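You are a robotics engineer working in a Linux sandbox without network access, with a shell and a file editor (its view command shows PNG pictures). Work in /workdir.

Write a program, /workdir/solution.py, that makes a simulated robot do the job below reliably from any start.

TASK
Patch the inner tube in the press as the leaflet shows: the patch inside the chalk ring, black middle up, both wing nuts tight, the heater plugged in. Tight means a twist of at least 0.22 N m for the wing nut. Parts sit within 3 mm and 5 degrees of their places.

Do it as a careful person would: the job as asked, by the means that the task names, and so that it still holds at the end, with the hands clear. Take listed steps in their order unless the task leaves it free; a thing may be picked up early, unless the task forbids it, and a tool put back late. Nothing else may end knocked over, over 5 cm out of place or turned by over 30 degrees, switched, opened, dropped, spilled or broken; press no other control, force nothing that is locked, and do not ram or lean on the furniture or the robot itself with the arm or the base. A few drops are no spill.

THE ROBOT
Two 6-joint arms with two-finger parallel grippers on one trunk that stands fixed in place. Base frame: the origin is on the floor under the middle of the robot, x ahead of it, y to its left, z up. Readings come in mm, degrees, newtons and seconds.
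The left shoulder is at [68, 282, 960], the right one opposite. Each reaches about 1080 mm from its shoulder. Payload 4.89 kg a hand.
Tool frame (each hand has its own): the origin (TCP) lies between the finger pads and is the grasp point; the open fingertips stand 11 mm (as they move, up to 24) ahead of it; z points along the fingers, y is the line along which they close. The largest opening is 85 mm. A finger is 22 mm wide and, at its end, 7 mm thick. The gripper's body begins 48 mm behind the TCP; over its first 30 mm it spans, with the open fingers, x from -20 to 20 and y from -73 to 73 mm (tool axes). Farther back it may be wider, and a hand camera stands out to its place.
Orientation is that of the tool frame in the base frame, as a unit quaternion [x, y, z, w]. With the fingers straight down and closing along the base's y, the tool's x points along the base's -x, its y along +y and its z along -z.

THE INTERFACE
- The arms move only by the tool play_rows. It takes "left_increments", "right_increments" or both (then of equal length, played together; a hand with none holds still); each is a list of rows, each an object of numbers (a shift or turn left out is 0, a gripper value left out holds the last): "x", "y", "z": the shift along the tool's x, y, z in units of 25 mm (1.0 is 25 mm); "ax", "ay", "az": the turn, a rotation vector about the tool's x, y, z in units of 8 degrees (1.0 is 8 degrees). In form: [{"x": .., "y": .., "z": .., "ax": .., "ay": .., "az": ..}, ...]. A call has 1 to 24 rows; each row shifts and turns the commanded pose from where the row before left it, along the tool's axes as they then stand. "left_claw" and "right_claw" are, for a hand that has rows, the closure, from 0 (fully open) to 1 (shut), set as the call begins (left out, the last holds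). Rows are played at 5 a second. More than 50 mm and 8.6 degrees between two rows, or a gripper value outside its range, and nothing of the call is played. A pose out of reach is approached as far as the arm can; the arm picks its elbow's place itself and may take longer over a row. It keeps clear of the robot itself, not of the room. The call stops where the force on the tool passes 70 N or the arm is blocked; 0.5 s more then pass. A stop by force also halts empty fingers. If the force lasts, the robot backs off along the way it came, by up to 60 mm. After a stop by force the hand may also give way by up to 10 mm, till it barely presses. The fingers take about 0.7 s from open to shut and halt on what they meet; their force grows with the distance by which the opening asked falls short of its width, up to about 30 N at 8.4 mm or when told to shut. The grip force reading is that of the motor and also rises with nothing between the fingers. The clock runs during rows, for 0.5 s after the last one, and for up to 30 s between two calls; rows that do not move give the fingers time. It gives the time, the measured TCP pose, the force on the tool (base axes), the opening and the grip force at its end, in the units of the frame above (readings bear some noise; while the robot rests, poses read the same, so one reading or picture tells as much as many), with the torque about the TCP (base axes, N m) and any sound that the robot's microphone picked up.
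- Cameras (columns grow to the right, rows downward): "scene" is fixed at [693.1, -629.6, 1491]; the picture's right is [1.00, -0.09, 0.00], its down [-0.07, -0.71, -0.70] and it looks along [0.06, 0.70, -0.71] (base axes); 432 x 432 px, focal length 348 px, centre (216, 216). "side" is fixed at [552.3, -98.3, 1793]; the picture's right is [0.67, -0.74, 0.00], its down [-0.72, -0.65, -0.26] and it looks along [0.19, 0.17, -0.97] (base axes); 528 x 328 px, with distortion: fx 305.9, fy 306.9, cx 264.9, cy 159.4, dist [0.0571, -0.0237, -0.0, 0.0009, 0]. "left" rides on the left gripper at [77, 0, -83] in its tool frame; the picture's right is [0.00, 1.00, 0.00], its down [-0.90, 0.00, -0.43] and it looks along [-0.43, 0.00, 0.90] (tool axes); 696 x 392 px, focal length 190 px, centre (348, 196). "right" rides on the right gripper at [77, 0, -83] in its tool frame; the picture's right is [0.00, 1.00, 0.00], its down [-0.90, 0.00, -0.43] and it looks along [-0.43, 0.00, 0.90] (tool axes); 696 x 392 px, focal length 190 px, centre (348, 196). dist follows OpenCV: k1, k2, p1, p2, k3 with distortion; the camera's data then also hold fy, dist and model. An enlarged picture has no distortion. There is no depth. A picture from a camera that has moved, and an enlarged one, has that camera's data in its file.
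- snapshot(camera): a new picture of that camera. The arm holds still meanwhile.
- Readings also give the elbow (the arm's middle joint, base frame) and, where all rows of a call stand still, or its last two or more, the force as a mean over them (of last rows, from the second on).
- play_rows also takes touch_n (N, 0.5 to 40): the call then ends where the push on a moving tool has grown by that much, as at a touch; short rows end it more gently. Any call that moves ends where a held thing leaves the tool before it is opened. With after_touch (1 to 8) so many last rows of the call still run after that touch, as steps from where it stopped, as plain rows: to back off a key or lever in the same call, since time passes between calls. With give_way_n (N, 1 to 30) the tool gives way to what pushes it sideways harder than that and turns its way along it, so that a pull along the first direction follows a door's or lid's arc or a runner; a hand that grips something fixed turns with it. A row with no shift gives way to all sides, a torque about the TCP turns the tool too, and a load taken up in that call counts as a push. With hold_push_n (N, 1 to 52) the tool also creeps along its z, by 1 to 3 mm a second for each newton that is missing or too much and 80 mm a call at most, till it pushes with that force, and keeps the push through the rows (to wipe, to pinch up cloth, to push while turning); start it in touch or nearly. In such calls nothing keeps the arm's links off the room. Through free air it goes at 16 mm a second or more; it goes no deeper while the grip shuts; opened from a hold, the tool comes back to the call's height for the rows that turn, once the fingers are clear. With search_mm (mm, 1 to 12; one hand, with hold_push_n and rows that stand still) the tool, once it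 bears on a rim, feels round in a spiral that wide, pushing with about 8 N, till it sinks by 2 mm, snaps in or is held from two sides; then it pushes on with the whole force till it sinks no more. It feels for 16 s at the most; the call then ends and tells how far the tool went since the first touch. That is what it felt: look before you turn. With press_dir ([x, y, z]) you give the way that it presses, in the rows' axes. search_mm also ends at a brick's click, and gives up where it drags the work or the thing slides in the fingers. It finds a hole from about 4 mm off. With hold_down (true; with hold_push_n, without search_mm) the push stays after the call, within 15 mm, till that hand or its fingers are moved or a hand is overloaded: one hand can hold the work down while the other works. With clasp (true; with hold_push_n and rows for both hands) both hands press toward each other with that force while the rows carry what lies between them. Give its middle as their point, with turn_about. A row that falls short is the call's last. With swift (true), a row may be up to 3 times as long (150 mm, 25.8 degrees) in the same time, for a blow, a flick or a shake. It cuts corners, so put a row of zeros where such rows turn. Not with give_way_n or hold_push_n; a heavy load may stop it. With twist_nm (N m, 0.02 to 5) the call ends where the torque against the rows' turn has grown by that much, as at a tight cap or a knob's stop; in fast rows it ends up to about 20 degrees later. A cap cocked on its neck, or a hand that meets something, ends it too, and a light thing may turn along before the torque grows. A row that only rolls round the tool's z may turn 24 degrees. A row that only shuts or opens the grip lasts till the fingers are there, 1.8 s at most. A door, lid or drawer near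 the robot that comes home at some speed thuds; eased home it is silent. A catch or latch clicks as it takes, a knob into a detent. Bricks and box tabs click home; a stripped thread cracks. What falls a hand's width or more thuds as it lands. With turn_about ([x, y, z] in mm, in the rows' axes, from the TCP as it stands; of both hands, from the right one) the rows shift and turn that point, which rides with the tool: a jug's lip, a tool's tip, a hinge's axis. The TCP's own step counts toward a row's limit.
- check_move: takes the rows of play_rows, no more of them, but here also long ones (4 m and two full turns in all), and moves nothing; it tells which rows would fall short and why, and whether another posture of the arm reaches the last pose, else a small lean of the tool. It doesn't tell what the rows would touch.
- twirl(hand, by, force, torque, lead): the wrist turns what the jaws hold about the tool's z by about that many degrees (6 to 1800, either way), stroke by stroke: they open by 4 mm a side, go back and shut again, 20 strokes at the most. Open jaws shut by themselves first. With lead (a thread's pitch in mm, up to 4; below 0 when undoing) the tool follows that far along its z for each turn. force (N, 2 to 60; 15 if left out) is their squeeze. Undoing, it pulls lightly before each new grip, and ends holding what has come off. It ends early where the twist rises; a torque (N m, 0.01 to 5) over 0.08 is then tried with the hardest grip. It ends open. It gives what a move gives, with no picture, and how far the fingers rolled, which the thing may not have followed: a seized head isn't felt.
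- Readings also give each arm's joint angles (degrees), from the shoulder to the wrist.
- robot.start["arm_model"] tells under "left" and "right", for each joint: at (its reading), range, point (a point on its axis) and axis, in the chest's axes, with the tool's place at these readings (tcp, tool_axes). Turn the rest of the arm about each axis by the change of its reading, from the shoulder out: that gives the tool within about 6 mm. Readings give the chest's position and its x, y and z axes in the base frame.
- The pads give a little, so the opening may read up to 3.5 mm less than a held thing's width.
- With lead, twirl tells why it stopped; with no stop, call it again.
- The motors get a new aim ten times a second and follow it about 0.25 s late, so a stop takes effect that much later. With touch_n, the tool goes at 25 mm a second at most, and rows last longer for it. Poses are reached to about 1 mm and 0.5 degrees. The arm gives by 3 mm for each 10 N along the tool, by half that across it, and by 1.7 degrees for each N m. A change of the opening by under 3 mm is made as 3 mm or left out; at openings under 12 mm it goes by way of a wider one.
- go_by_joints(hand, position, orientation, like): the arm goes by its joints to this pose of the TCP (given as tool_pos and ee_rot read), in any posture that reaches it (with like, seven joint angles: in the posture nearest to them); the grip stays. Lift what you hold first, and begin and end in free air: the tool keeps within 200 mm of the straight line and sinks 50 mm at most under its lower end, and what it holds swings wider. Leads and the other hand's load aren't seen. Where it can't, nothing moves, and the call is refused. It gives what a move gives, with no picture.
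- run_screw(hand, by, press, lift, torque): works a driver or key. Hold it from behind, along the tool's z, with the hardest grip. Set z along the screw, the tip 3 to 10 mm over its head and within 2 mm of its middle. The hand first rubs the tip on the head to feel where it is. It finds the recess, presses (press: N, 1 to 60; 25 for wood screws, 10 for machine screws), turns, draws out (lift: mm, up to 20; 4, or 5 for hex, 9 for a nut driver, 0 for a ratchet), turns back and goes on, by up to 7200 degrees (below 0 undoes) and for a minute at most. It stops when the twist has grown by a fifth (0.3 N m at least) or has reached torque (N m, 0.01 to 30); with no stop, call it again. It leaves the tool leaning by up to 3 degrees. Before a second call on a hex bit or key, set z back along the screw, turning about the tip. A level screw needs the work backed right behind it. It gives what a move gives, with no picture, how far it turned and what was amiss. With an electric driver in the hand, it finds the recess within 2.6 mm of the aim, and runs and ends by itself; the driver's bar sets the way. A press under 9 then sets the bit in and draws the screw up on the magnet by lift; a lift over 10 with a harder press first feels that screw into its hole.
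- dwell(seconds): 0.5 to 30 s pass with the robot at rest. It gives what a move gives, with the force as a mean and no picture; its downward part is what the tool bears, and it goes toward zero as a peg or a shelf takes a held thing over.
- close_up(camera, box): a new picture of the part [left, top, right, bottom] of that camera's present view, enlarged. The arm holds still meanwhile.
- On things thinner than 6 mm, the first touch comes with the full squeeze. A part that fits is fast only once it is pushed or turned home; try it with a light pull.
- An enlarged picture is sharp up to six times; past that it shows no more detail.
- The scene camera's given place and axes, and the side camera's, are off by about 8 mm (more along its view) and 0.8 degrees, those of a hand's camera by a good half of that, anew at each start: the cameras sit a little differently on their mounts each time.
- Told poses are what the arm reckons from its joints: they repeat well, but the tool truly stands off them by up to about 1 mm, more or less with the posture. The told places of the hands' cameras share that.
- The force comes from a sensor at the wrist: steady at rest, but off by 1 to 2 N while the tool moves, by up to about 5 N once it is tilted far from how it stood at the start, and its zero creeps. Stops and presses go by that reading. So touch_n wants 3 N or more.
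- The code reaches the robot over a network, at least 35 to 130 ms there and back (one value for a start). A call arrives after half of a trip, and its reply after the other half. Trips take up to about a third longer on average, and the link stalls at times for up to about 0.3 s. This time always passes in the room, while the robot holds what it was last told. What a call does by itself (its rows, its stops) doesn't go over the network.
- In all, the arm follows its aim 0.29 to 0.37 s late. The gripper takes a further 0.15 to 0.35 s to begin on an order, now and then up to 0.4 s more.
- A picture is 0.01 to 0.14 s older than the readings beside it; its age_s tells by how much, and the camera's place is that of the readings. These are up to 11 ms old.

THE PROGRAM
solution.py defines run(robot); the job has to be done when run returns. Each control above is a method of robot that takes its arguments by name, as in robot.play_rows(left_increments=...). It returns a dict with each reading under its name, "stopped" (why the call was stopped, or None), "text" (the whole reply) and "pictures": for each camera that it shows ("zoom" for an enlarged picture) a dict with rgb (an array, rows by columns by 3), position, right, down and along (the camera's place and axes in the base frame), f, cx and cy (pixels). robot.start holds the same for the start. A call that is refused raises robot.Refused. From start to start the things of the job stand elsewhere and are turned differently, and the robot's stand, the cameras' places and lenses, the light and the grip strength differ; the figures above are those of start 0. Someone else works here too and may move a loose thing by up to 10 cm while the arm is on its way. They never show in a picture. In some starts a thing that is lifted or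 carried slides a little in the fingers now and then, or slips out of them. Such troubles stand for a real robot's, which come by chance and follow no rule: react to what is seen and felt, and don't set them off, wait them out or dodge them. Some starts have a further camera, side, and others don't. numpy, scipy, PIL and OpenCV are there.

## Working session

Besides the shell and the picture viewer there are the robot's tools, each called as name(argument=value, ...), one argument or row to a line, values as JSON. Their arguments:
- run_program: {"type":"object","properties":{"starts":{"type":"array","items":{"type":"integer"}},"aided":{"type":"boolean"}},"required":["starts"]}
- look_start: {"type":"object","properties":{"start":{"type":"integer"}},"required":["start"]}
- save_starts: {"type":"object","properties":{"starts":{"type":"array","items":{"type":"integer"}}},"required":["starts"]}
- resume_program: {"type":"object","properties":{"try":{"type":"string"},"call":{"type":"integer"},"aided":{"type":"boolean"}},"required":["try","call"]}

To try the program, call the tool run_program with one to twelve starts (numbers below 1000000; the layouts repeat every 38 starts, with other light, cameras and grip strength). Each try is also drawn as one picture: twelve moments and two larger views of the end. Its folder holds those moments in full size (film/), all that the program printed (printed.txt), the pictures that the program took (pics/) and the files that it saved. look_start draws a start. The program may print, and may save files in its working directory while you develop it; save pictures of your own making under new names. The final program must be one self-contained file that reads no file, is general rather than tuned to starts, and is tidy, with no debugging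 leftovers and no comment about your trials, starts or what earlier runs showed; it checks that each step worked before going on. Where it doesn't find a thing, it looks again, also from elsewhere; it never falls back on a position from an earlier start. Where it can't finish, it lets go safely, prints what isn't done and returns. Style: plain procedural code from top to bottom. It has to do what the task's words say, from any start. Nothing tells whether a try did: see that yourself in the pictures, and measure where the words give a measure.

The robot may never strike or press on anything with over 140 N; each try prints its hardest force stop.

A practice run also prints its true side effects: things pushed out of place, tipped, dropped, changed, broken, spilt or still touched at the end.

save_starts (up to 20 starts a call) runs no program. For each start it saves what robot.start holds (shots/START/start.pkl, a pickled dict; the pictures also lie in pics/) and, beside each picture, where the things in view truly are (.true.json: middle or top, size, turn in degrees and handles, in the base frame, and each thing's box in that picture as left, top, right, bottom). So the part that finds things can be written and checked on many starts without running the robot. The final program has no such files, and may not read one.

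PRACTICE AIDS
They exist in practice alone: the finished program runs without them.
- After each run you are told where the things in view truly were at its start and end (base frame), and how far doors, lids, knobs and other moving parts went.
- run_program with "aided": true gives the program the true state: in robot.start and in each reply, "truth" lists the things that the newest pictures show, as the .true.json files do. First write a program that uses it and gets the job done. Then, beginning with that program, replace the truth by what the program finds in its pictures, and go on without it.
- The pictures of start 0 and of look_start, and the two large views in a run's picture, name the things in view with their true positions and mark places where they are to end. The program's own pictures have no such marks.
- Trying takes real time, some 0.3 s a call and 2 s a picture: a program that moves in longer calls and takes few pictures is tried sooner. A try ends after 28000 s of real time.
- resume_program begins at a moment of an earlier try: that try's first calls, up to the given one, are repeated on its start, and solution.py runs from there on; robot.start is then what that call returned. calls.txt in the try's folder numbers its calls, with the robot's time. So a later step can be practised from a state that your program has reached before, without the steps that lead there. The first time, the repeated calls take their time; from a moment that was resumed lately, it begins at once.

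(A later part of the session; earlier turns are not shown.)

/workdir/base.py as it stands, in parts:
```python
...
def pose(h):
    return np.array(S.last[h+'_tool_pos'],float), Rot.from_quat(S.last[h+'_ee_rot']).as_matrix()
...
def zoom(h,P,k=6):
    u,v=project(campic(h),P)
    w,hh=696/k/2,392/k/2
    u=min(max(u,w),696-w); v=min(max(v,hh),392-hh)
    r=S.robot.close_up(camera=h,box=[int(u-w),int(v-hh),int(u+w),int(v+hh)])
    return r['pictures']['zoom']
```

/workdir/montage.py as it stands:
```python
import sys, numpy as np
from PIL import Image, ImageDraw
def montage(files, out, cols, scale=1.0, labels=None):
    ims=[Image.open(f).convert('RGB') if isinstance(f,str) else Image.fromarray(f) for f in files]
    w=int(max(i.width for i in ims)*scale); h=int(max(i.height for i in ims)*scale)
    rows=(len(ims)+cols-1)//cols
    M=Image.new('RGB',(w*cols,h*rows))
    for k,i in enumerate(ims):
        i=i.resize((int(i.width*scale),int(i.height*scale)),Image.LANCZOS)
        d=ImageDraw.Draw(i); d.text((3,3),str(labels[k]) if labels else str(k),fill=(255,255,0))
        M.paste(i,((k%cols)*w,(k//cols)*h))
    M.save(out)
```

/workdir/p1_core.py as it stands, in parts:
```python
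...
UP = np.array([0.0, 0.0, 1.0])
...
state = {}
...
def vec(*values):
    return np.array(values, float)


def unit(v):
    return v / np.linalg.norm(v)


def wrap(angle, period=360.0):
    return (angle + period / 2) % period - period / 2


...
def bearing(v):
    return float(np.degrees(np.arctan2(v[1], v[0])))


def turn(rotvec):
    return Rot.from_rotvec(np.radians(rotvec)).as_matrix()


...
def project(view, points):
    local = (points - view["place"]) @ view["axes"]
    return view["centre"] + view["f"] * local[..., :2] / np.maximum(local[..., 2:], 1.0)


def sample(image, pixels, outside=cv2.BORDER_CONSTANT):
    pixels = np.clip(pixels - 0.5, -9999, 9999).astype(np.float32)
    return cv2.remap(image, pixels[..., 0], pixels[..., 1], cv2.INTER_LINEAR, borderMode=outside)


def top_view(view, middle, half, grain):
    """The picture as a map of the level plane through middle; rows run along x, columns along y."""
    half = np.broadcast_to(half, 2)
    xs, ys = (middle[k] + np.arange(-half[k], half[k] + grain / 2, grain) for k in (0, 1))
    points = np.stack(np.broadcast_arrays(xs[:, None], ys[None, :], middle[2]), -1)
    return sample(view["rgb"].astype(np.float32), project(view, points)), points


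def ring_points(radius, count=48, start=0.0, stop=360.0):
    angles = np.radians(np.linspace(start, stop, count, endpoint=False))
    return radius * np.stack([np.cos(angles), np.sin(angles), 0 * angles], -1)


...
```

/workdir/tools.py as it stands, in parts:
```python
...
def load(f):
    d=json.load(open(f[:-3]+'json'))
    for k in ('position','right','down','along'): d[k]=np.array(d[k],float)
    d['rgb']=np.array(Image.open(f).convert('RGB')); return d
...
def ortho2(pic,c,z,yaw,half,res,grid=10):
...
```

```bash
cd /workdir; ls runs/*/data.pkl
```

```text
runs/022_start46/data.pkl
runs/022_start48/data.pkl
runs/022_start50/data.pkl
runs/022_start52/data.pkl
runs/022_start54/data.pkl
runs/022_start58/data.pkl
runs/022_start59/data.pkl
runs/022_start68/data.pkl
```

```bash
cd /workdir
python3 - <<'EOF'
import pickle,glob,numpy as np
from montage import montage
ims=[]
for f in sorted(glob.glob('runs/022_*/data.pkl'))[:3]:
    d=pickle.load(open(f,'rb')); ims+=[v['rgb'] for v in d['survey']]
montage(ims,'m1.png',2)
EOF
```

```text
(no output)
```

View /workdir/m1.png

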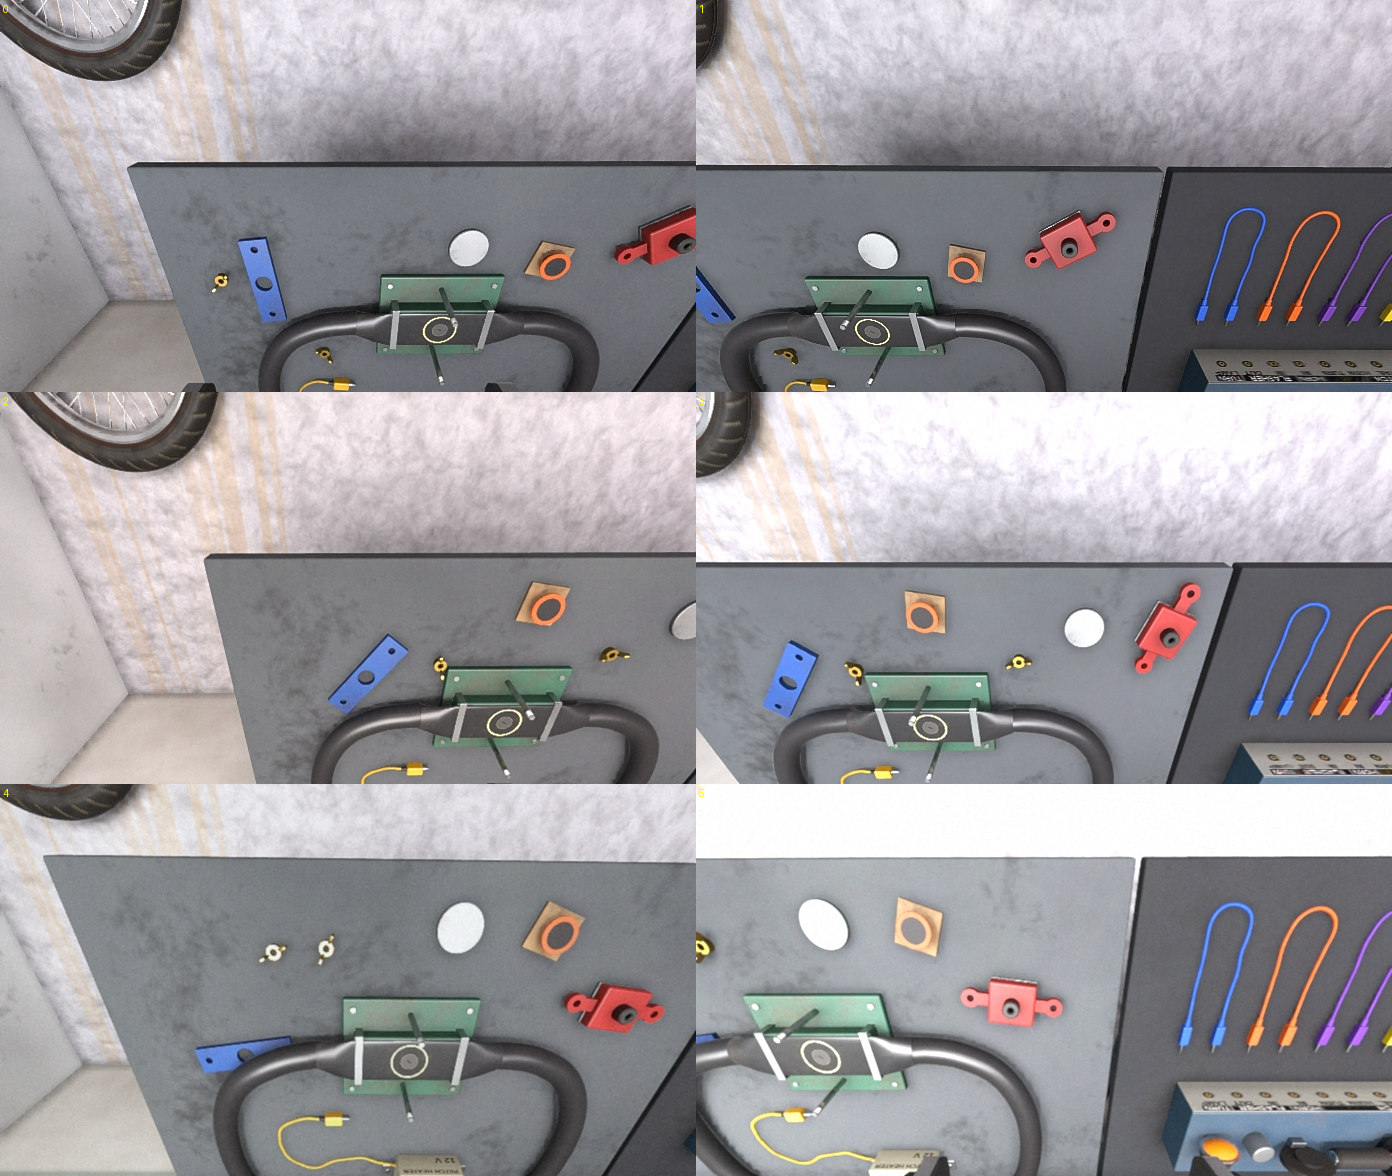

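```bash
cd /workdir && python3 - <<'EOF'
import pickle,glob,numpy as np,cv2
from montage import montage
from tools import *
exec(open('p1_core.py').read())
ims=[];lab=[]
for f in sorted(glob.glob('runs/022_*/data.pkl')):
    d=pickle.load(open(f,'rb'))
    for n,v,now,t in d['parts']:
        im=v['rgb']; ims.append(np.ascontiguousarray(im[:,152:544])); lab.append(f[14:16])
montage(ims,'m1.png',7,0.5,lab)
EOF
```

```text
(no output)
```

View /workdir/m1.png

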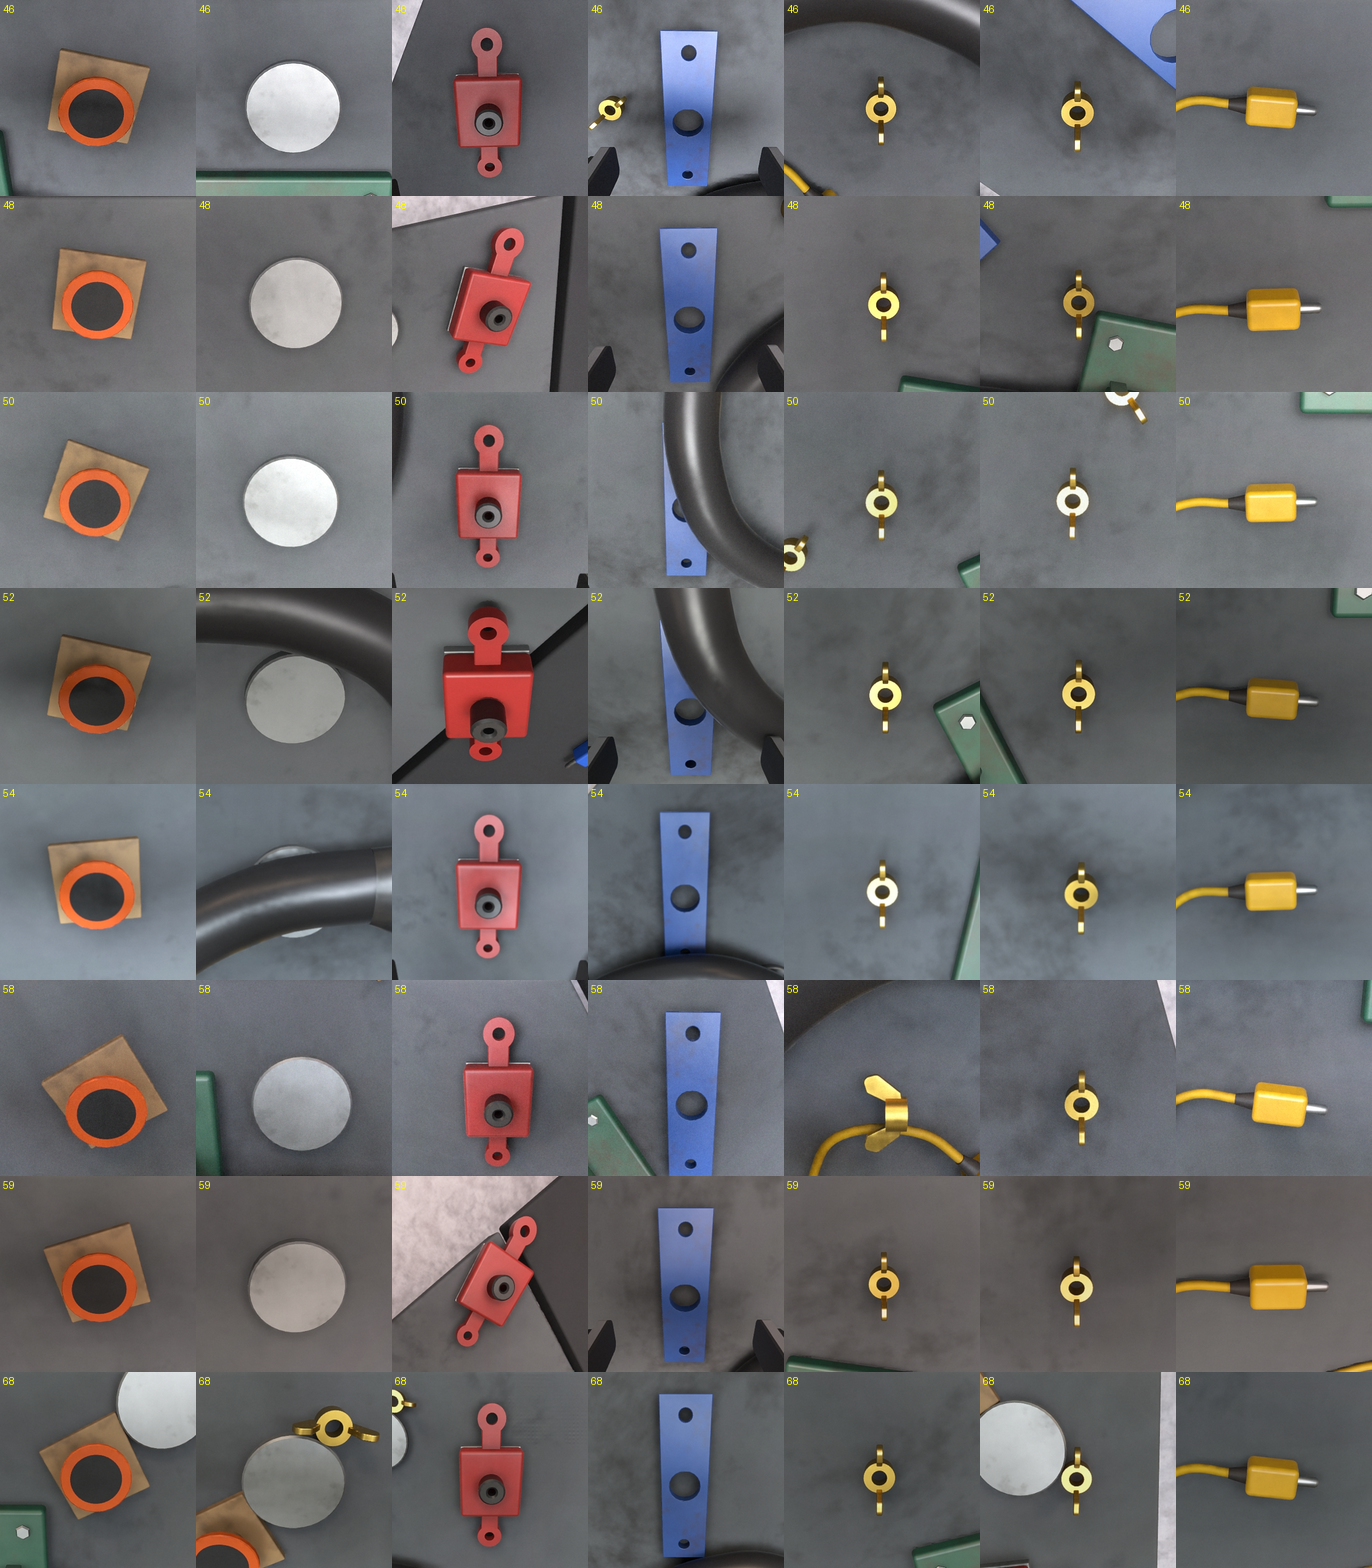

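```bash
cd /workdir && python3 - <<'EOF'
import glob,numpy as np
from montage import montage
f=sorted(glob.glob('runs/008_start28/pics/*zoom.png'))+sorted(glob.glob('runs/009_start28/pics/*zoom.png'))+sorted(glob.glob('runs/010_start28/pics/*zoom.png'))
print(len(f))
import hashlib
seen=set();g=[]
for x in f:
    h=hashlib.md5(open(x,'rb').read()).hexdigest()
    if h not in seen: seen.add(h); g.append(x)
print(len(g))
montage(g[-20:],'m1.png',4,0.5,[x[5:8]+x[-13:-9] for x in g[-20:]])
EOF
```

```text
24
24
```

View /workdir/m1.png

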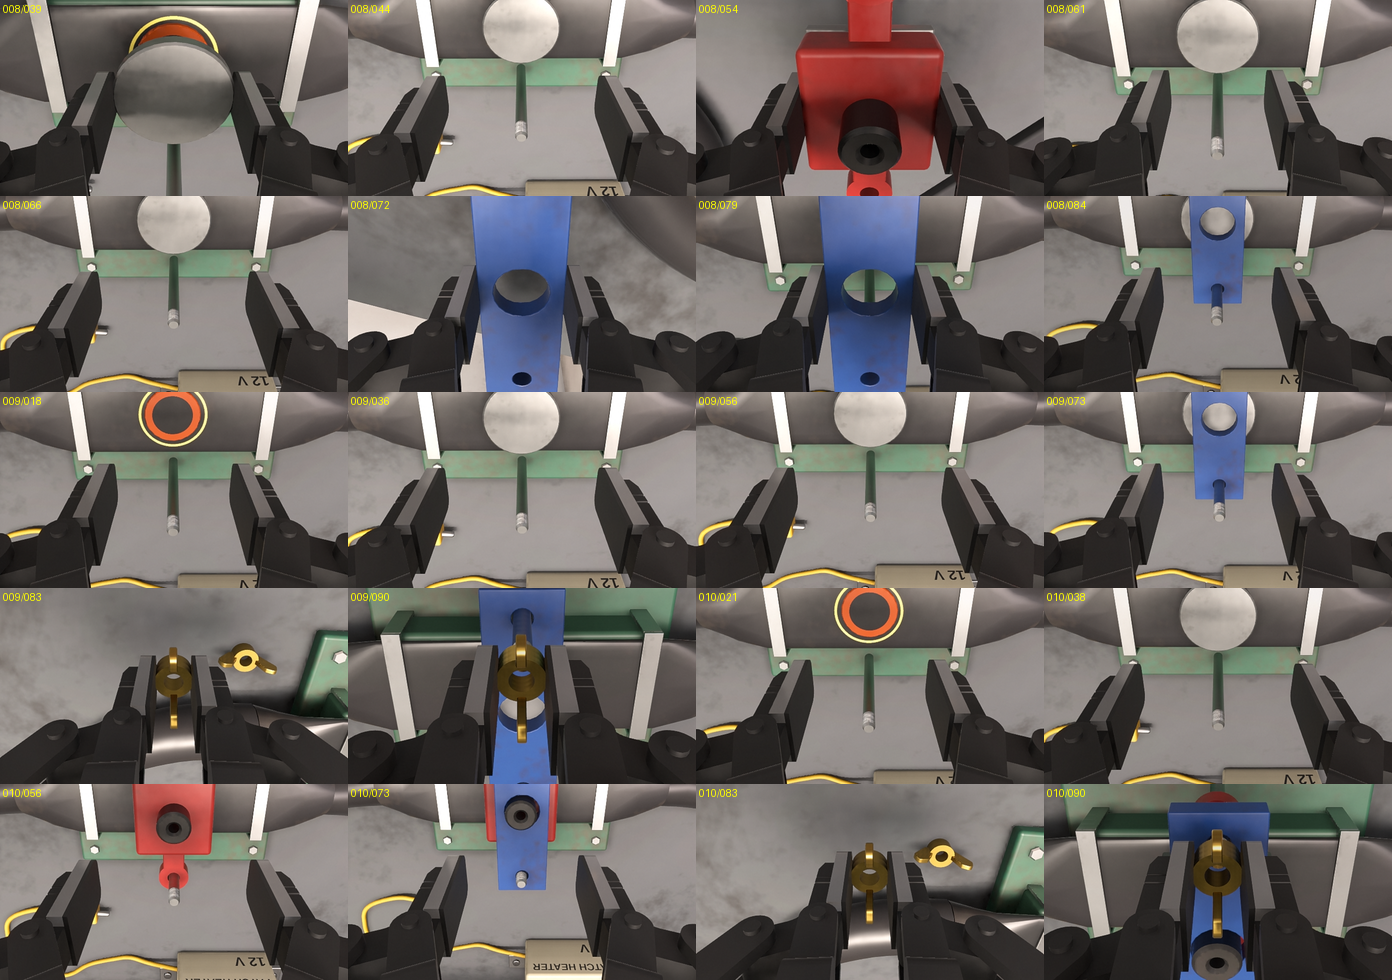

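```bash
cd /workdir && cat > t_dim.py <<'EOF'
from tools import *
exec(open('p1_core.py').read())
ims=[]
for st,idx,z,half in ((54,2,766,(75,40)),(46,2,766,(75,40)),(54,4,750,(25,13.3)),(58,4,748,(25,13.3)),(54,6,758,(37.5,20)),(48,6,749,(37.5,20))):
    d=pickle.load(open(f'runs/022_start{st}/data.pkl','rb')); n,v,now,t=d['parts'][idx]
    T=min(now,key=lambda u:np.linalg.norm(np.array(u['centre'][:2])-t[0][:2])); print(T, v['place']-T['centre'])
    pic=dict(rgb=v['rgb'],position=v['place'],right=v['axes'][:,0],down=v['axes'][:,1],along=v['axes'][:,2],f=v['f'],cx=v['centre'][0],cy=v['centre'][1])
    ims.append(ortho2(pic,T['centre'],z,T['yaw']+(90 if idx==2 else 0),half,half[0]/340,10 if idx==2 else 5))
montage(ims,'m1.png',2)
EOF
python3 t_dim.py
```

```text
{'name': 'heater block', 'centre': [631.0, 167.0, 762.0], 'size': [54.0, 131.0, 44.0], 'yaw': -179.0, 'tilt': 0, 'foot_top_z': [740.0, 784.0]} [ -2.31903523  73.64774162 199.98641121]
{'name': 'heater block', 'centre': [704.0, 225.0, 762.0], 'size': [54.0, 131.0, 44.0], 'yaw': 29.0, 'tilt': 0, 'foot_top_z': [740.0, 784.0]} [-36.32476942  61.91739542 199.04209774]
{'name': 'wing nut', 'centre': [613.0, -118.0, 750.0], 'size': [39.0, 17.0, 20.0], 'yaw': -83.0, 'tilt': 0, 'foot_top_z': [740.0, 760.0]} [ -9.74941077  72.96867292 213.67673293]
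{'name': 'wing nut', 'centre': [853.0, -267.0, 748.0], 'size': [39.0, 17.0, 20.0], 'yaw': 32.0, 'tilt': 90, 'foot_top_z': [736.0, 761.0]} [-64.6991413  -39.49941855 143.2001211 ]
{'name': 'heater plug', 'centre': [836.0, -266.0, 749.0], 'size': [18.0, 18.0, 50.0], 'yaw': 92.0, 'tilt': 90, 'foot_top_z': [740.0, 758.0]} [-7.34467401e+01  1.29446214e-01  2.14787413e+02]
{'name': 'heater plug', 'centre': [967.0, -79.0, 749.0], 'size': [18.0, 18.0, 50.0], 'yaw': 88.0, 'tilt': 90, 'foot_top_z': [740.0, 758.0]} [-103.24912684  -10.88844106  194.12778683]
```

View /workdir/m1.png

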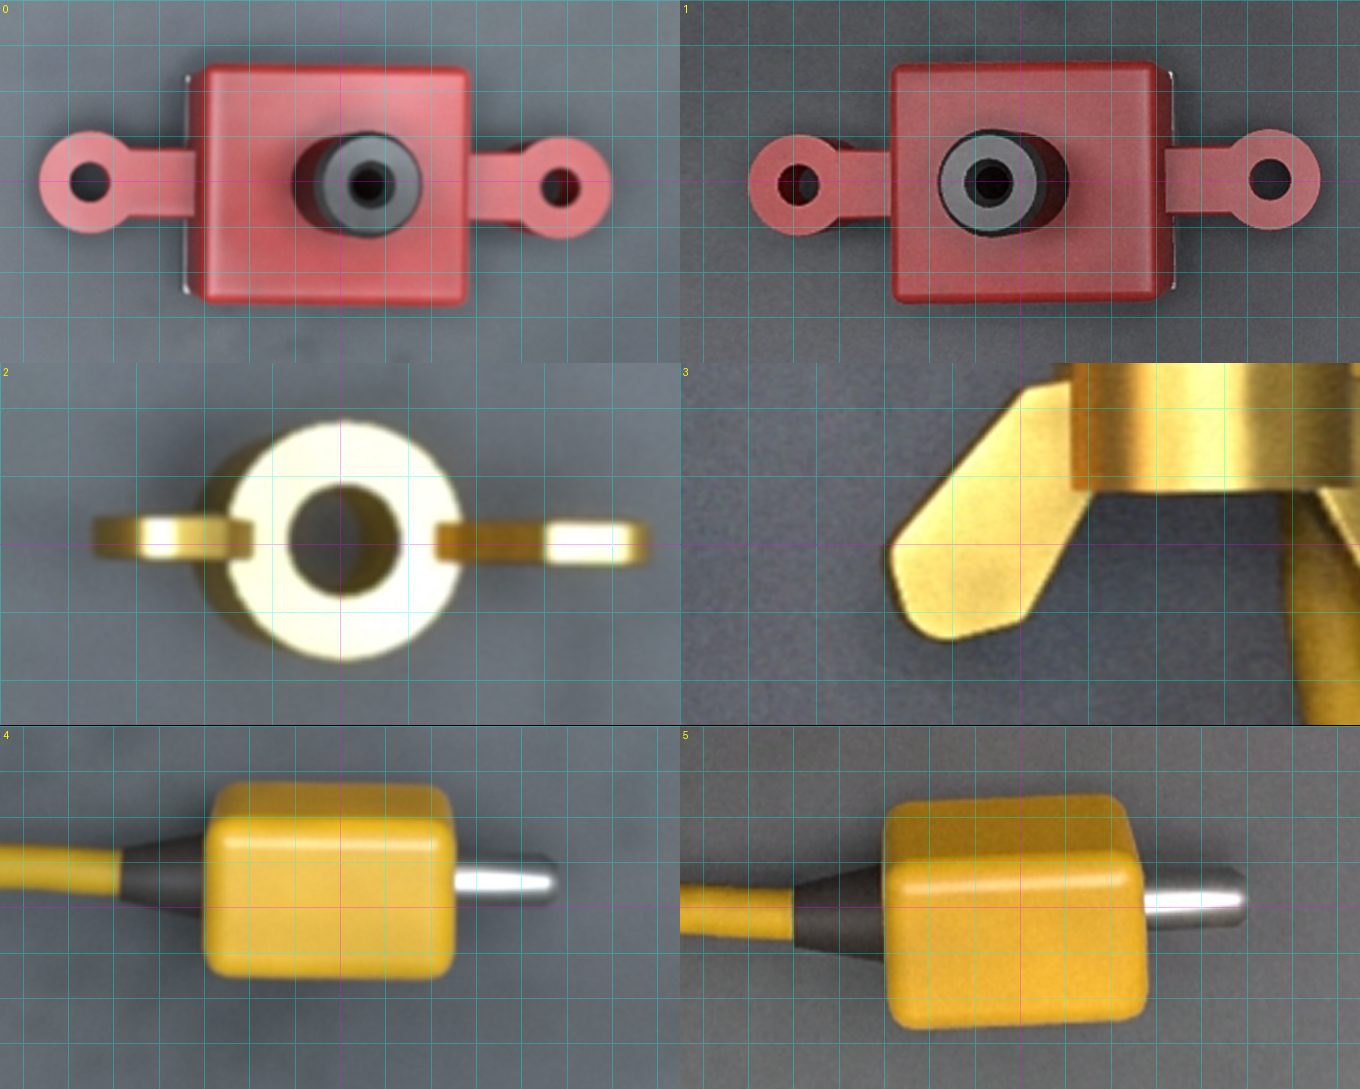

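```bash
cd /workdir && cat > p3_parts.py <<'EOF'


# ---------------------------------------------------------------- the loose parts

def arc(x, radius, low, high, bevel=0.0, start=0.0, stop=360.0):
    """Outline rows (x, y, normal x, normal y, low, high, bevel) of a round wall; a radius below 0 is a hole."""
    count = max(3, int(abs(radius) * np.radians(stop - start) / 1.5))
    gap = (stop - start) / count / 2
    spokes = ring_points(1.0, count, start + gap, stop + gap)[:, :2]
    return np.c_[[x, 0] + abs(radius) * spokes, np.sign(radius) * spokes, np.tile([low, high, bevel], (count, 1))]


def wall(a, b, low, high, bevel=0.0):
    """Outline rows of a straight wall that faces to the right of the way from a to b."""
    along = np.subtract(b, a)
    count = max(2, int(np.linalg.norm(along) / 1.5))
    points = a + along * ((np.arange(count) + 0.5) / count)[:, None]
    return np.c_[points, np.tile([*unit(vec(along[1], -along[0])), low, high, bevel], (count, 1))]


def both_ends(*pieces):
    half = np.concatenate(pieces)
    return np.r_[half, half * [-1, -1, -1, -1, 1, 1, 1]]


OUTLINES = {
    "patch": np.r_[arc(0, 20, 0, 3), arc(0, -15, 3, 3)],
    "plate": arc(0, 27, 8, 8),
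    "block": both_ends(wall((26, 26), (-26, 26), 4, 26, 2), wall((29, 9), (29, 23), 4, 26, 2),
                       wall((29, -23), (29, -9), 4, 26, 2), arc(54, 11.5, 8, 18, 0, -130, 130),
                       arc(54, -4.7, 8, 18), wall((43, 7), (34, 7), 9, 18), wall((34, -7), (43, -7), 9, 18)),
    "bar": both_ends(wall((66, 19), (-66, 19), 0, 10), wall((68, -18), (68, 18), 0, 10),
                     arc(54, -5.2, 0, 10), arc(0, -13, 0, 10, 0, -90, 90)),
    "nut": both_ends(arc(0, 8.5, 0, 10, 0, 20, 160), arc(0, -4.25, 10, 10, 0, -90, 90),
                     wall((18, 1.5), (12, 1.5), 9, 19), wall((12, -1.5), (18, -1.5), 9, 19),
                     wall((19.5, -1.2), (19.5, 1.2), 12, 20, 3.5)),
    "plug": both_ends(wall((11.5, 9), (-11.5, 9), 0, 18, 2.5), wall((14, -6.5), (14, 6.5), 0, 18, 2.5)),
}
FACE = {"patch": 3.0, "plate": 8.0, "block": 20.0, "bar": 10.0, "nut": 10.0, "plug": 14.0}


def ramp(values, low, high):
    return np.clip((values - low) / (high - low), 0, 1)


def paint(kind, image):
    """How much each pixel of a white-balanced picture has the colour of this kind of part."""
    red, green, blue = np.moveaxis(image, -1, 0) / (image.max(-1) + 0.15)
    light = np.log(np.maximum(image.min(-1), 0.05))
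    yellow = ramp(green - blue, 0.05, 0.45) * ramp(red - green, 0.5, 0.35) * ramp(green - red, 0.1, 0.0)
    return {"patch": ramp(red - green, 0.2, 0.5) * ramp(green - blue, 0.0, 0.1),
            "plate": light * 1.5,
            "block": ramp(red - green, 0.05, 0.4) * ramp(green - blue, 0.2, 0.1),
            "bar": ramp(blue - red, 0.08, 0.4),
            "nut": np.maximum(yellow, ramp(light, 0.2, 0.6)),
            "plug": np.maximum(yellow, ramp(light, 0.4, 0.7) * ramp(green - blue, 0.02, 0.1)),
            "press": ramp(green - np.maximum(red, blue), 0.03, 0.12)}[kind].astype(np.float32)


def candidates(kind, view, middle, half, grain, most=4):
    """Places on the level plane through middle that match the part's outline, best first: (score, place, yaw)."""
    outline = OUTLINES[kind]
    radius = int(np.abs(outline[:, :2]).max() * 1.1 / grain) + 2
    image, points = top_view(view, middle + UP * FACE[kind], half, grain)
    smooth = cv2.GaussianBlur(paint(kind, image), (0, 0), 1.0)
    slopes = np.array(np.gradient(smooth)) * cv2.erode((image.max(2) > 0).astype(np.uint8), np.ones((7, 7)))
    slopes /= np.hypot(*slopes) + 0.03
    best, best_yaw = np.zeros(smooth.shape, np.float32), np.zeros(smooth.shape)
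    for yaw in [0] if kind in ("patch", "plate") else np.arange(-90, 90, 3 if radius * grain > 50 else 10):
        spin = turn(UP * yaw)[:2, :2]
        cells = tuple(np.round(outline[:, :2] @ spin.T / grain).astype(int).T + radius)
        score = 0
        for slope, normal in zip(slopes, spin @ outline[:, 2:4].T):
            kernel = np.zeros((2 * radius + 1,) * 2, np.float32)
            np.add.at(kernel, cells, -normal / len(outline))
            score = score + cv2.filter2D(slope, -1, kernel, borderType=cv2.BORDER_CONSTANT)
        best_yaw[score > best] = yaw
        best = np.maximum(best, score)
    found = []
    for _ in range(most):
        peak = np.unravel_index(best.argmax(), best.shape)
        found.append((float(best[peak]), points[peak] - UP * FACE[kind], float(best_yaw[peak])))
        best[np.linalg.norm(points - points[peak], axis=-1) < max(12, 0.6 * radius * grain)] = 0
    return found


def silhouette(outline, eye):
    """Where the walls of an outline end as seen from eye, and the outward directions there."""
    normal, (low, high, bevel) = outline[:, 2:4], outline[:, 4:].T
    out, rise = ((eye[:2] - outline[:, :2]) * normal).sum(1), eye[2] - (low + high) / 2
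    outward = np.c_[normal * rise[:, None], -out] / np.hypot(out, rise)[:, None]
    corner = np.c_[outline[:, :2] - normal * bevel[:, None], np.where(out < 0, high - bevel, low + bevel)]
    return corner + outward * bevel[:, None], outward


def fit(kind, view, place, axes, freedom, spans=(5.0, 2.5, 1.2)):
    """Pull a part's outline onto the picture's edges; freedom is how far it may shift and turn along its own axes.

    Returns the share of the outline that lies on an edge, and the pose.
    """
    def posed(x):
        return place + axes @ (x * freedom)[:3], axes @ turn((x * freedom)[3:])

    def pixels(x, points):
        origin, frame = posed(x)
        return project(view, origin + points @ frame.T)

    image, x = cv2.GaussianBlur(paint(kind, view["rgb"]), (0, 0), 0.8), np.zeros(6)
    for span in spans:
        origin, frame = posed(x)
        points, outward = silhouette(OUTLINES[kind], (view["place"] - origin) @ frame)
        steps = np.arange(-span - 0.6, span + 0.61, 0.15)
        path = pixels(x, points[:, None] + outward[:, None] * steps[:, None])
        profile = sample(image, path, cv2.BORDER_REPLICATE)
        drop, steps = profile[:, :-8] - profile[:, 8:], steps[4:-4]
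        peak = (drop * (1 - 0.5 * (steps / span) ** 2)).argmax(1)
        strength = drop[np.arange(len(peak)), peak]
        weight = np.maximum(drop - 0.6 * strength[:, None], 0) * (np.abs(steps - steps[peak, None]) < 1.0)
        seen = (strength > 0.12) & (np.abs(path / view["centre"] - 1) < 1).all((1, 2))
        if seen.sum() < 8:
            return 0.0, place, axes
        offset = weight[seen] @ steps / weight[seen].sum(1)
        points, outward = points[seen], outward[seen]
        target = pixels(x, points + outward * offset[:, None])
        across = pixels(x, points + outward) - pixels(x, points)
        across /= (across ** 2).sum(1, keepdims=True)
        solution = least_squares(lambda x: np.r_[((pixels(x, points) - target) * across).sum(1), 0.3 * x],
                                 x, loss="cauchy", f_scale=span / 5, max_nfev=15)
        x = solution.x
    return float((np.abs(solution.fun[:-6]) < 0.6).sum() / len(seen)), *posed(x)
EOF
cat > t_fit.py <<'EOF'
from tools import *
import time,sys
exec(open('p1_core.py').read()+open('p2_press.py').read()+open('p3_parts.py').read())
np.set_printoptions(precision=1,suppress=True,linewidth=200)
K={'rubber patch':'patch','mould plate':'plate','heater block':'block','clamp bar':'bar','wing nut':'nut','heater plug':'plug'}
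def overlay(v,raw,kind,p,A):
    im=raw.copy(); pts,_=silhouette(OUTLINES[kind],(v['place']-p)@A)
    for q in project(v,p+pts@A.T): cv2.circle(im,tuple(int(c*16-8) for c in q),20,(0,255,0),-1,shift=4)
    return im
def white(d):
    im,_=top_view(d['survey'][0],d['ring']+vec(-60,0,-40),(150,300),4)
    im=im[im.max(2)>0]; return np.median(im,0)
if __name__=='__main__':
  ims=[];lab=[]
  for f in sorted(glob.glob('runs/022_*/data.pkl')):
    d=pickle.load(open(f,'rb')); w=white(d); s=f[14:16]
    for n,v,now,t in d['parts']:
        k=K[n]; raw=v['rgb']; v=dict(v,rgb=(raw/w).astype(np.float32))
        now=[u for u in now if u['name']!='patch rest']
        T=min(now,key=lambda u:np.linalg.norm(np.array(u['centre'][:2])-t[0][:2]))
        c=vec(*T['centre'][:2],760 if k=='patch' else 740)
        t0=time.time()
        cs=candidates(k,v,c+vec(5,-7,0),100 if k in('block','bar') else 60,1.0,2)
        r=[fit(k,v,p,turn(UP*y),vec(10,10,1,0.01,0.01,15)) for sc,p,y in cs]
        q,p,A=r[0]
        print(s,k,'cand %.2f/%.2f'%(cs[0][0],cs[1][0]),'q %.2f/%.2f'%(q,r[1][0]),p-c,'yaw %.1f'%wrap(bearing(A[:,0])-T['yaw']-(90 if k in('block','bar') else 0),180) if k not in('patch','plate') else '','%.2fs'%(time.time()-t0))
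        ims.append(np.ascontiguousarray(overlay(v,raw,k,p,A)[:,152:544])); lab.append(s)
  montage(ims,'m1.png',7,0.5,lab)
EOF
python3 t_fit.py | sort -k2,2 -s
```

```text
46 bar cand 0.72/0.37 q 0.82/0.39 [-0.2  0.   0.8] yaw -0.0 0.52s
48 bar cand 0.76/0.36 q 0.82/0.38 [-0.1  0.3  0.2] yaw 0.5 0.48s
50 bar cand 0.35/0.24 q 0.46/0.26 [-1.3 -0.8  0.9] yaw -0.5 0.49s
52 bar cand 0.45/0.33 q 0.55/0.34 [0.1 0.9 0.5] yaw 0.3 0.53s
54 bar cand 0.64/0.36 q 0.66/0.39 [-0.1 -0.6  4.4] yaw -0.8 0.49s
58 bar cand 0.66/0.34 q 0.71/0.47 [-0.4  5.2 15.2] yaw -0.4 0.49s
59 bar cand 0.74/0.35 q 0.78/0.38 [0.4 1.  1.1] yaw 0.1 0.48s
68 bar cand 0.78/0.38 q 0.74/0.39 [-0.3 -0.2  1.3] yaw 0.4 0.47s
46 block cand 0.72/0.18 q 0.54/0.09 [-0.2  0.9  2.9] yaw 0.6 0.52s
48 block cand 0.45/0.17 q 0.38/0.00 [-1.4 -0.3  2.7] yaw 0.5 0.49s
50 block cand 0.68/0.19 q 0.50/0.11 [0.5 0.9 1.2] yaw -0.8 0.49s
52 block cand 0.47/0.17 q 0.00/0.00 [-8. -6.  0.] yaw 1.0 0.46s
54 block cand 0.72/0.19 q 0.47/0.14 [-0.8  1.2  3.4] yaw -0.7 0.49s
58 block cand 0.45/0.20 q 0.58/0.14 [ 5.6  2.3 15.4] yaw 0.1 0.53s
59 block cand 0.57/0.18 q 0.60/0.10 [-1.2 -1.1  5.7] yaw 0.5 0.48s
68 block cand 0.71/0.19 q 0.48/0.17 [-1.6  0.2  4.7] yaw 0.3 0.47s
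46 nut cand 0.73/0.31 q 0.77/0.18 [ 0.3  0.2 -0.1] yaw 0.6 0.15s
46 nut cand 0.70/0.28 q 0.73/0.18 [ 0.9 -0.8 -0.1] yaw -0.0 0.15s
48 nut cand 0.82/0.30 q 0.76/0.18 [-0.1 -0.3  0.2] yaw 0.0 0.14s
48 nut cand 0.80/0.31 q 0.81/0.21 [-0.4 -0.3 -0.1] yaw 0.3 0.14s
50 nut cand 0.72/0.41 q 0.81/0.73 [ 0.9 -2.  -0.1] yaw -0.6 0.14s
50 nut cand 0.74/0.30 q 0.97/0.19 [-0.5 -2.2 -1.5] yaw -0.6 0.14s
52 nut cand 0.77/0.31 q 0.77/0.21 [0.6 0.5 0.1] yaw 0.1 0.15s
52 nut cand 0.82/0.32 q 0.74/0.21 [-0.   0.   0.2] yaw -0.1 0.14s
54 nut cand 0.73/0.33 q 0.98/0.24 [ 0.3 -0.6 -0.4] yaw -0.9 0.15s
54 nut cand 0.73/0.28 q 0.74/0.29 [ 0.5  0.  -0.1] yaw -0.4 0.15s
58 nut cand 0.41/0.38 q 0.18/0.16 [ 68.4  26.1 -58.9] yaw 86.4 0.14s
58 nut cand 0.81/0.32 q 0.79/0.21 [-0.7  5.7 12.1] yaw -0.1 0.13s
59 nut cand 0.83/0.32 q 0.77/0.19 [ 1.2  0.7 -0.2] yaw -0.1 0.13s
59 nut cand 0.69/0.31 q 0.68/0.23 [0.8 0.8 0.4] yaw 0.6 0.13s
68 nut cand 0.80/0.31 q 0.82/0.21 [-0.3  0.  -0.1] yaw 0.2 0.14s
68 nut cand 0.67/0.31 q 0.81/0.21 [-0.2  0.2  0.2] yaw -0.5 0.13s
46 patch cand 0.90/0.11 q 0.80/0.05 [-0.3 -0.7 -0.1]  0.12s
48 patch cand 0.90/0.10 q 0.80/0.07 [-0.4 -0.6 -0. ]  0.11s
50 patch cand 0.90/0.10 q 0.89/0.08 [ 1.4 -1.6 -0. ]  0.11s
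52 patch cand 0.90/0.10 q 0.82/0.06 [-0.2 -0.2 -0. ]  0.11s
54 patch cand 0.90/0.11 q 0.74/0.06 [-0.3 -0.1 -0.1]  0.11s
58 patch cand 0.73/0.13 q 0.74/0.08 [ 5.1  4.3 11.2]  0.11s
59 patch cand 0.90/0.10 q 0.78/0.08 [ 0.2  0.9 -0.1]  0.10s
68 patch cand 0.90/0.11 q 0.70/0.07 [-0.9 -0.8 -0. ]  0.10s
46 plate cand 0.90/0.23 q 1.00/0.09 [ 0.5  0.1 -1.4]  0.12s
48 plate cand 0.89/0.14 q 1.00/0.00 [-0.7  0.3  0.6]  0.10s
50 plate cand 0.87/0.15 q 1.00/0.00 [ 2.2 -1.6 -3.2]  0.09s
52 plate cand 0.87/0.26 q 0.83/0.12 [ 0.4  0.3 -0. ]  0.12s
54 plate cand 0.25/0.24 q 0.36/0.12 [-0.1 -0.5 -0. ]  0.11s
58 plate cand 0.88/0.26 q 1.00/0.23 [ 4.9  4.  10.2]  0.12s
59 plate cand 0.90/0.16 q 0.99/0.05 [ 0.9  1.  -2.4]  0.11s
68 plate cand 0.86/0.34 q 0.97/0.31 [-1.2 -0.3 -0.2]  0.10s
46 plug cand 0.68/0.35 q 1.00/0.28 [-0.1 -1.4 -1. ] yaw 1.9 0.14s
48 plug cand 0.61/0.35 q 1.00/0.28 [ 0.7 -1.  -1.5] yaw 2.6 0.14s
50 plug cand 0.77/0.34 q 1.00/0.30 [ 2.5 -1.9 -2.6] yaw 2.0 0.13s
52 plug cand 0.68/0.35 q 1.00/0.28 [ 0.7 -1.2 -1.6] yaw 1.1 0.14s
54 plug cand 0.78/0.34 q 1.00/0.26 [ 0.1 -1.4 -0.5] yaw -0.5 0.14s
58 plug cand 0.65/0.39 q 1.00/0.28 [ 5.7  3.  11.7] yaw -4.4 0.13s
59 plug cand 0.61/0.56 q 0.37/0.39 [-4.1 -3.9 -0. ] yaw -85.9 0.12s
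68 plug cand 0.63/0.35 q 1.00/0.28 [-0.3 -0.9 -2.2] yaw 1.3 0.13s
```

```bash
cd /workdir && python3 - <<'EOF'
s=open('p3_parts.py').read()
old=s[s.index("        solution = least_squares(lambda x: np.r_[((pixels(x, points)"):]
new='''
        def misses(x):
            return ((pixels(x, points) - target) * across).sum(1)

        for _ in range(6):
            miss = misses(x)
            slope = np.stack([(misses(x + 0.01 * e) - miss) / 0.01 for e in np.eye(6)])
            trust = 1 / (1 + (miss / (0.25 * span)) ** 2) ** 2 / (0.4 * span) ** 2
            x = x - np.linalg.solve(slope * trust @ slope.T + np.eye(6), slope * trust @ miss + x)
    state["dbg"]=(seen,misses(x))
    return float((np.abs(misses(x)) < 0.6).sum() / len(seen)), *posed(x)
'''
s=s.replace(old,new)
open('p3_parts.py','w').write(s)
EOF
cat > t_fit2.py <<'EOF'
from t_fit import *
import t_fit
ims=[]
for st,idx in ((54,2),(46,2),(52,2),(54,3),(48,3),(54,0),(48,4),(59,6),(54,6)):
    d=pickle.load(open(f'runs/022_start{st}/data.pkl','rb')); n,v,now,t=d['parts'][idx]; w=white(d)
    k=K[n]; raw=v['rgb']; v=dict(v,rgb=(raw/w).astype(np.float32))
    T=min([u for u in now if u['name']!='patch rest'],key=lambda u:np.linalg.norm(np.array(u['centre'][:2])-t[0][:2]))
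    c=vec(*T['centre'][:2],760 if k=='patch' else 740)
    q,p,A=fit(k,v,c,turn(UP*(T['yaw']+(90 if k in('block','bar') else 0))),vec(10,10,.01,0.01,0.01,15))
    pts,_=silhouette(OUTLINES[k],(v['place']-p)@A); px=project(v,p+pts@A.T)
    im=(np.dstack([paint(k,v['rgb'])]*3).clip(0,1)*128+raw*0.5).astype(np.uint8)
    mid=(px.max(0)+px.min(0))/2; h=(px.max(0)-px.min(0)).max()/2*1.1; sc=220/h
    im=cv2.warpAffine(im,np.array([[sc,0,220-(mid[0]-.5)*sc],[0,sc,220-(mid[1]-.5)*sc]]),(440,440))
    seen,miss=state.get('dbg',(np.zeros(len(px),bool),[])); m=np.full(len(px),9.);m[seen]=miss
    for a,b in zip((px-mid)*sc+220,m): cv2.circle(im,tuple(int(c*16) for c in a),24,(0,255,0) if abs(b)<0.3 else (255,255,0) if abs(b)<0.6 else (255,0,255) if b!=9 else (0,255,255),-1,shift=4)
    ims.append(im); print(st,k,q,p-c); state.pop('dbg',0)
montage(ims,'m1.png',3)
EOF
python3 t_fit2.py
```

```text
54 block 0.4444444444444444 [0.5 0.6 0. ]
46 block 0.3974358974358974 [ 0.5 -0.5  0. ]
52 block 0.08974358974358974 [-0.2 -0.  -0. ]
54 bar 0.45625 [ 0.3 -0.9  0. ]
48 bar 0.815625 [-0.   0.3  0. ]
54 patch 0.7241379310344828 [-0.3 -0.1 -0. ]
48 nut 0.7419354838709677 [-0.1 -0.4  0. ]
59 plug 1.0 [ 1.2  0.8 -0. ]
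54 plug 1.0 [-0.1 -1.3 -0. ]
```

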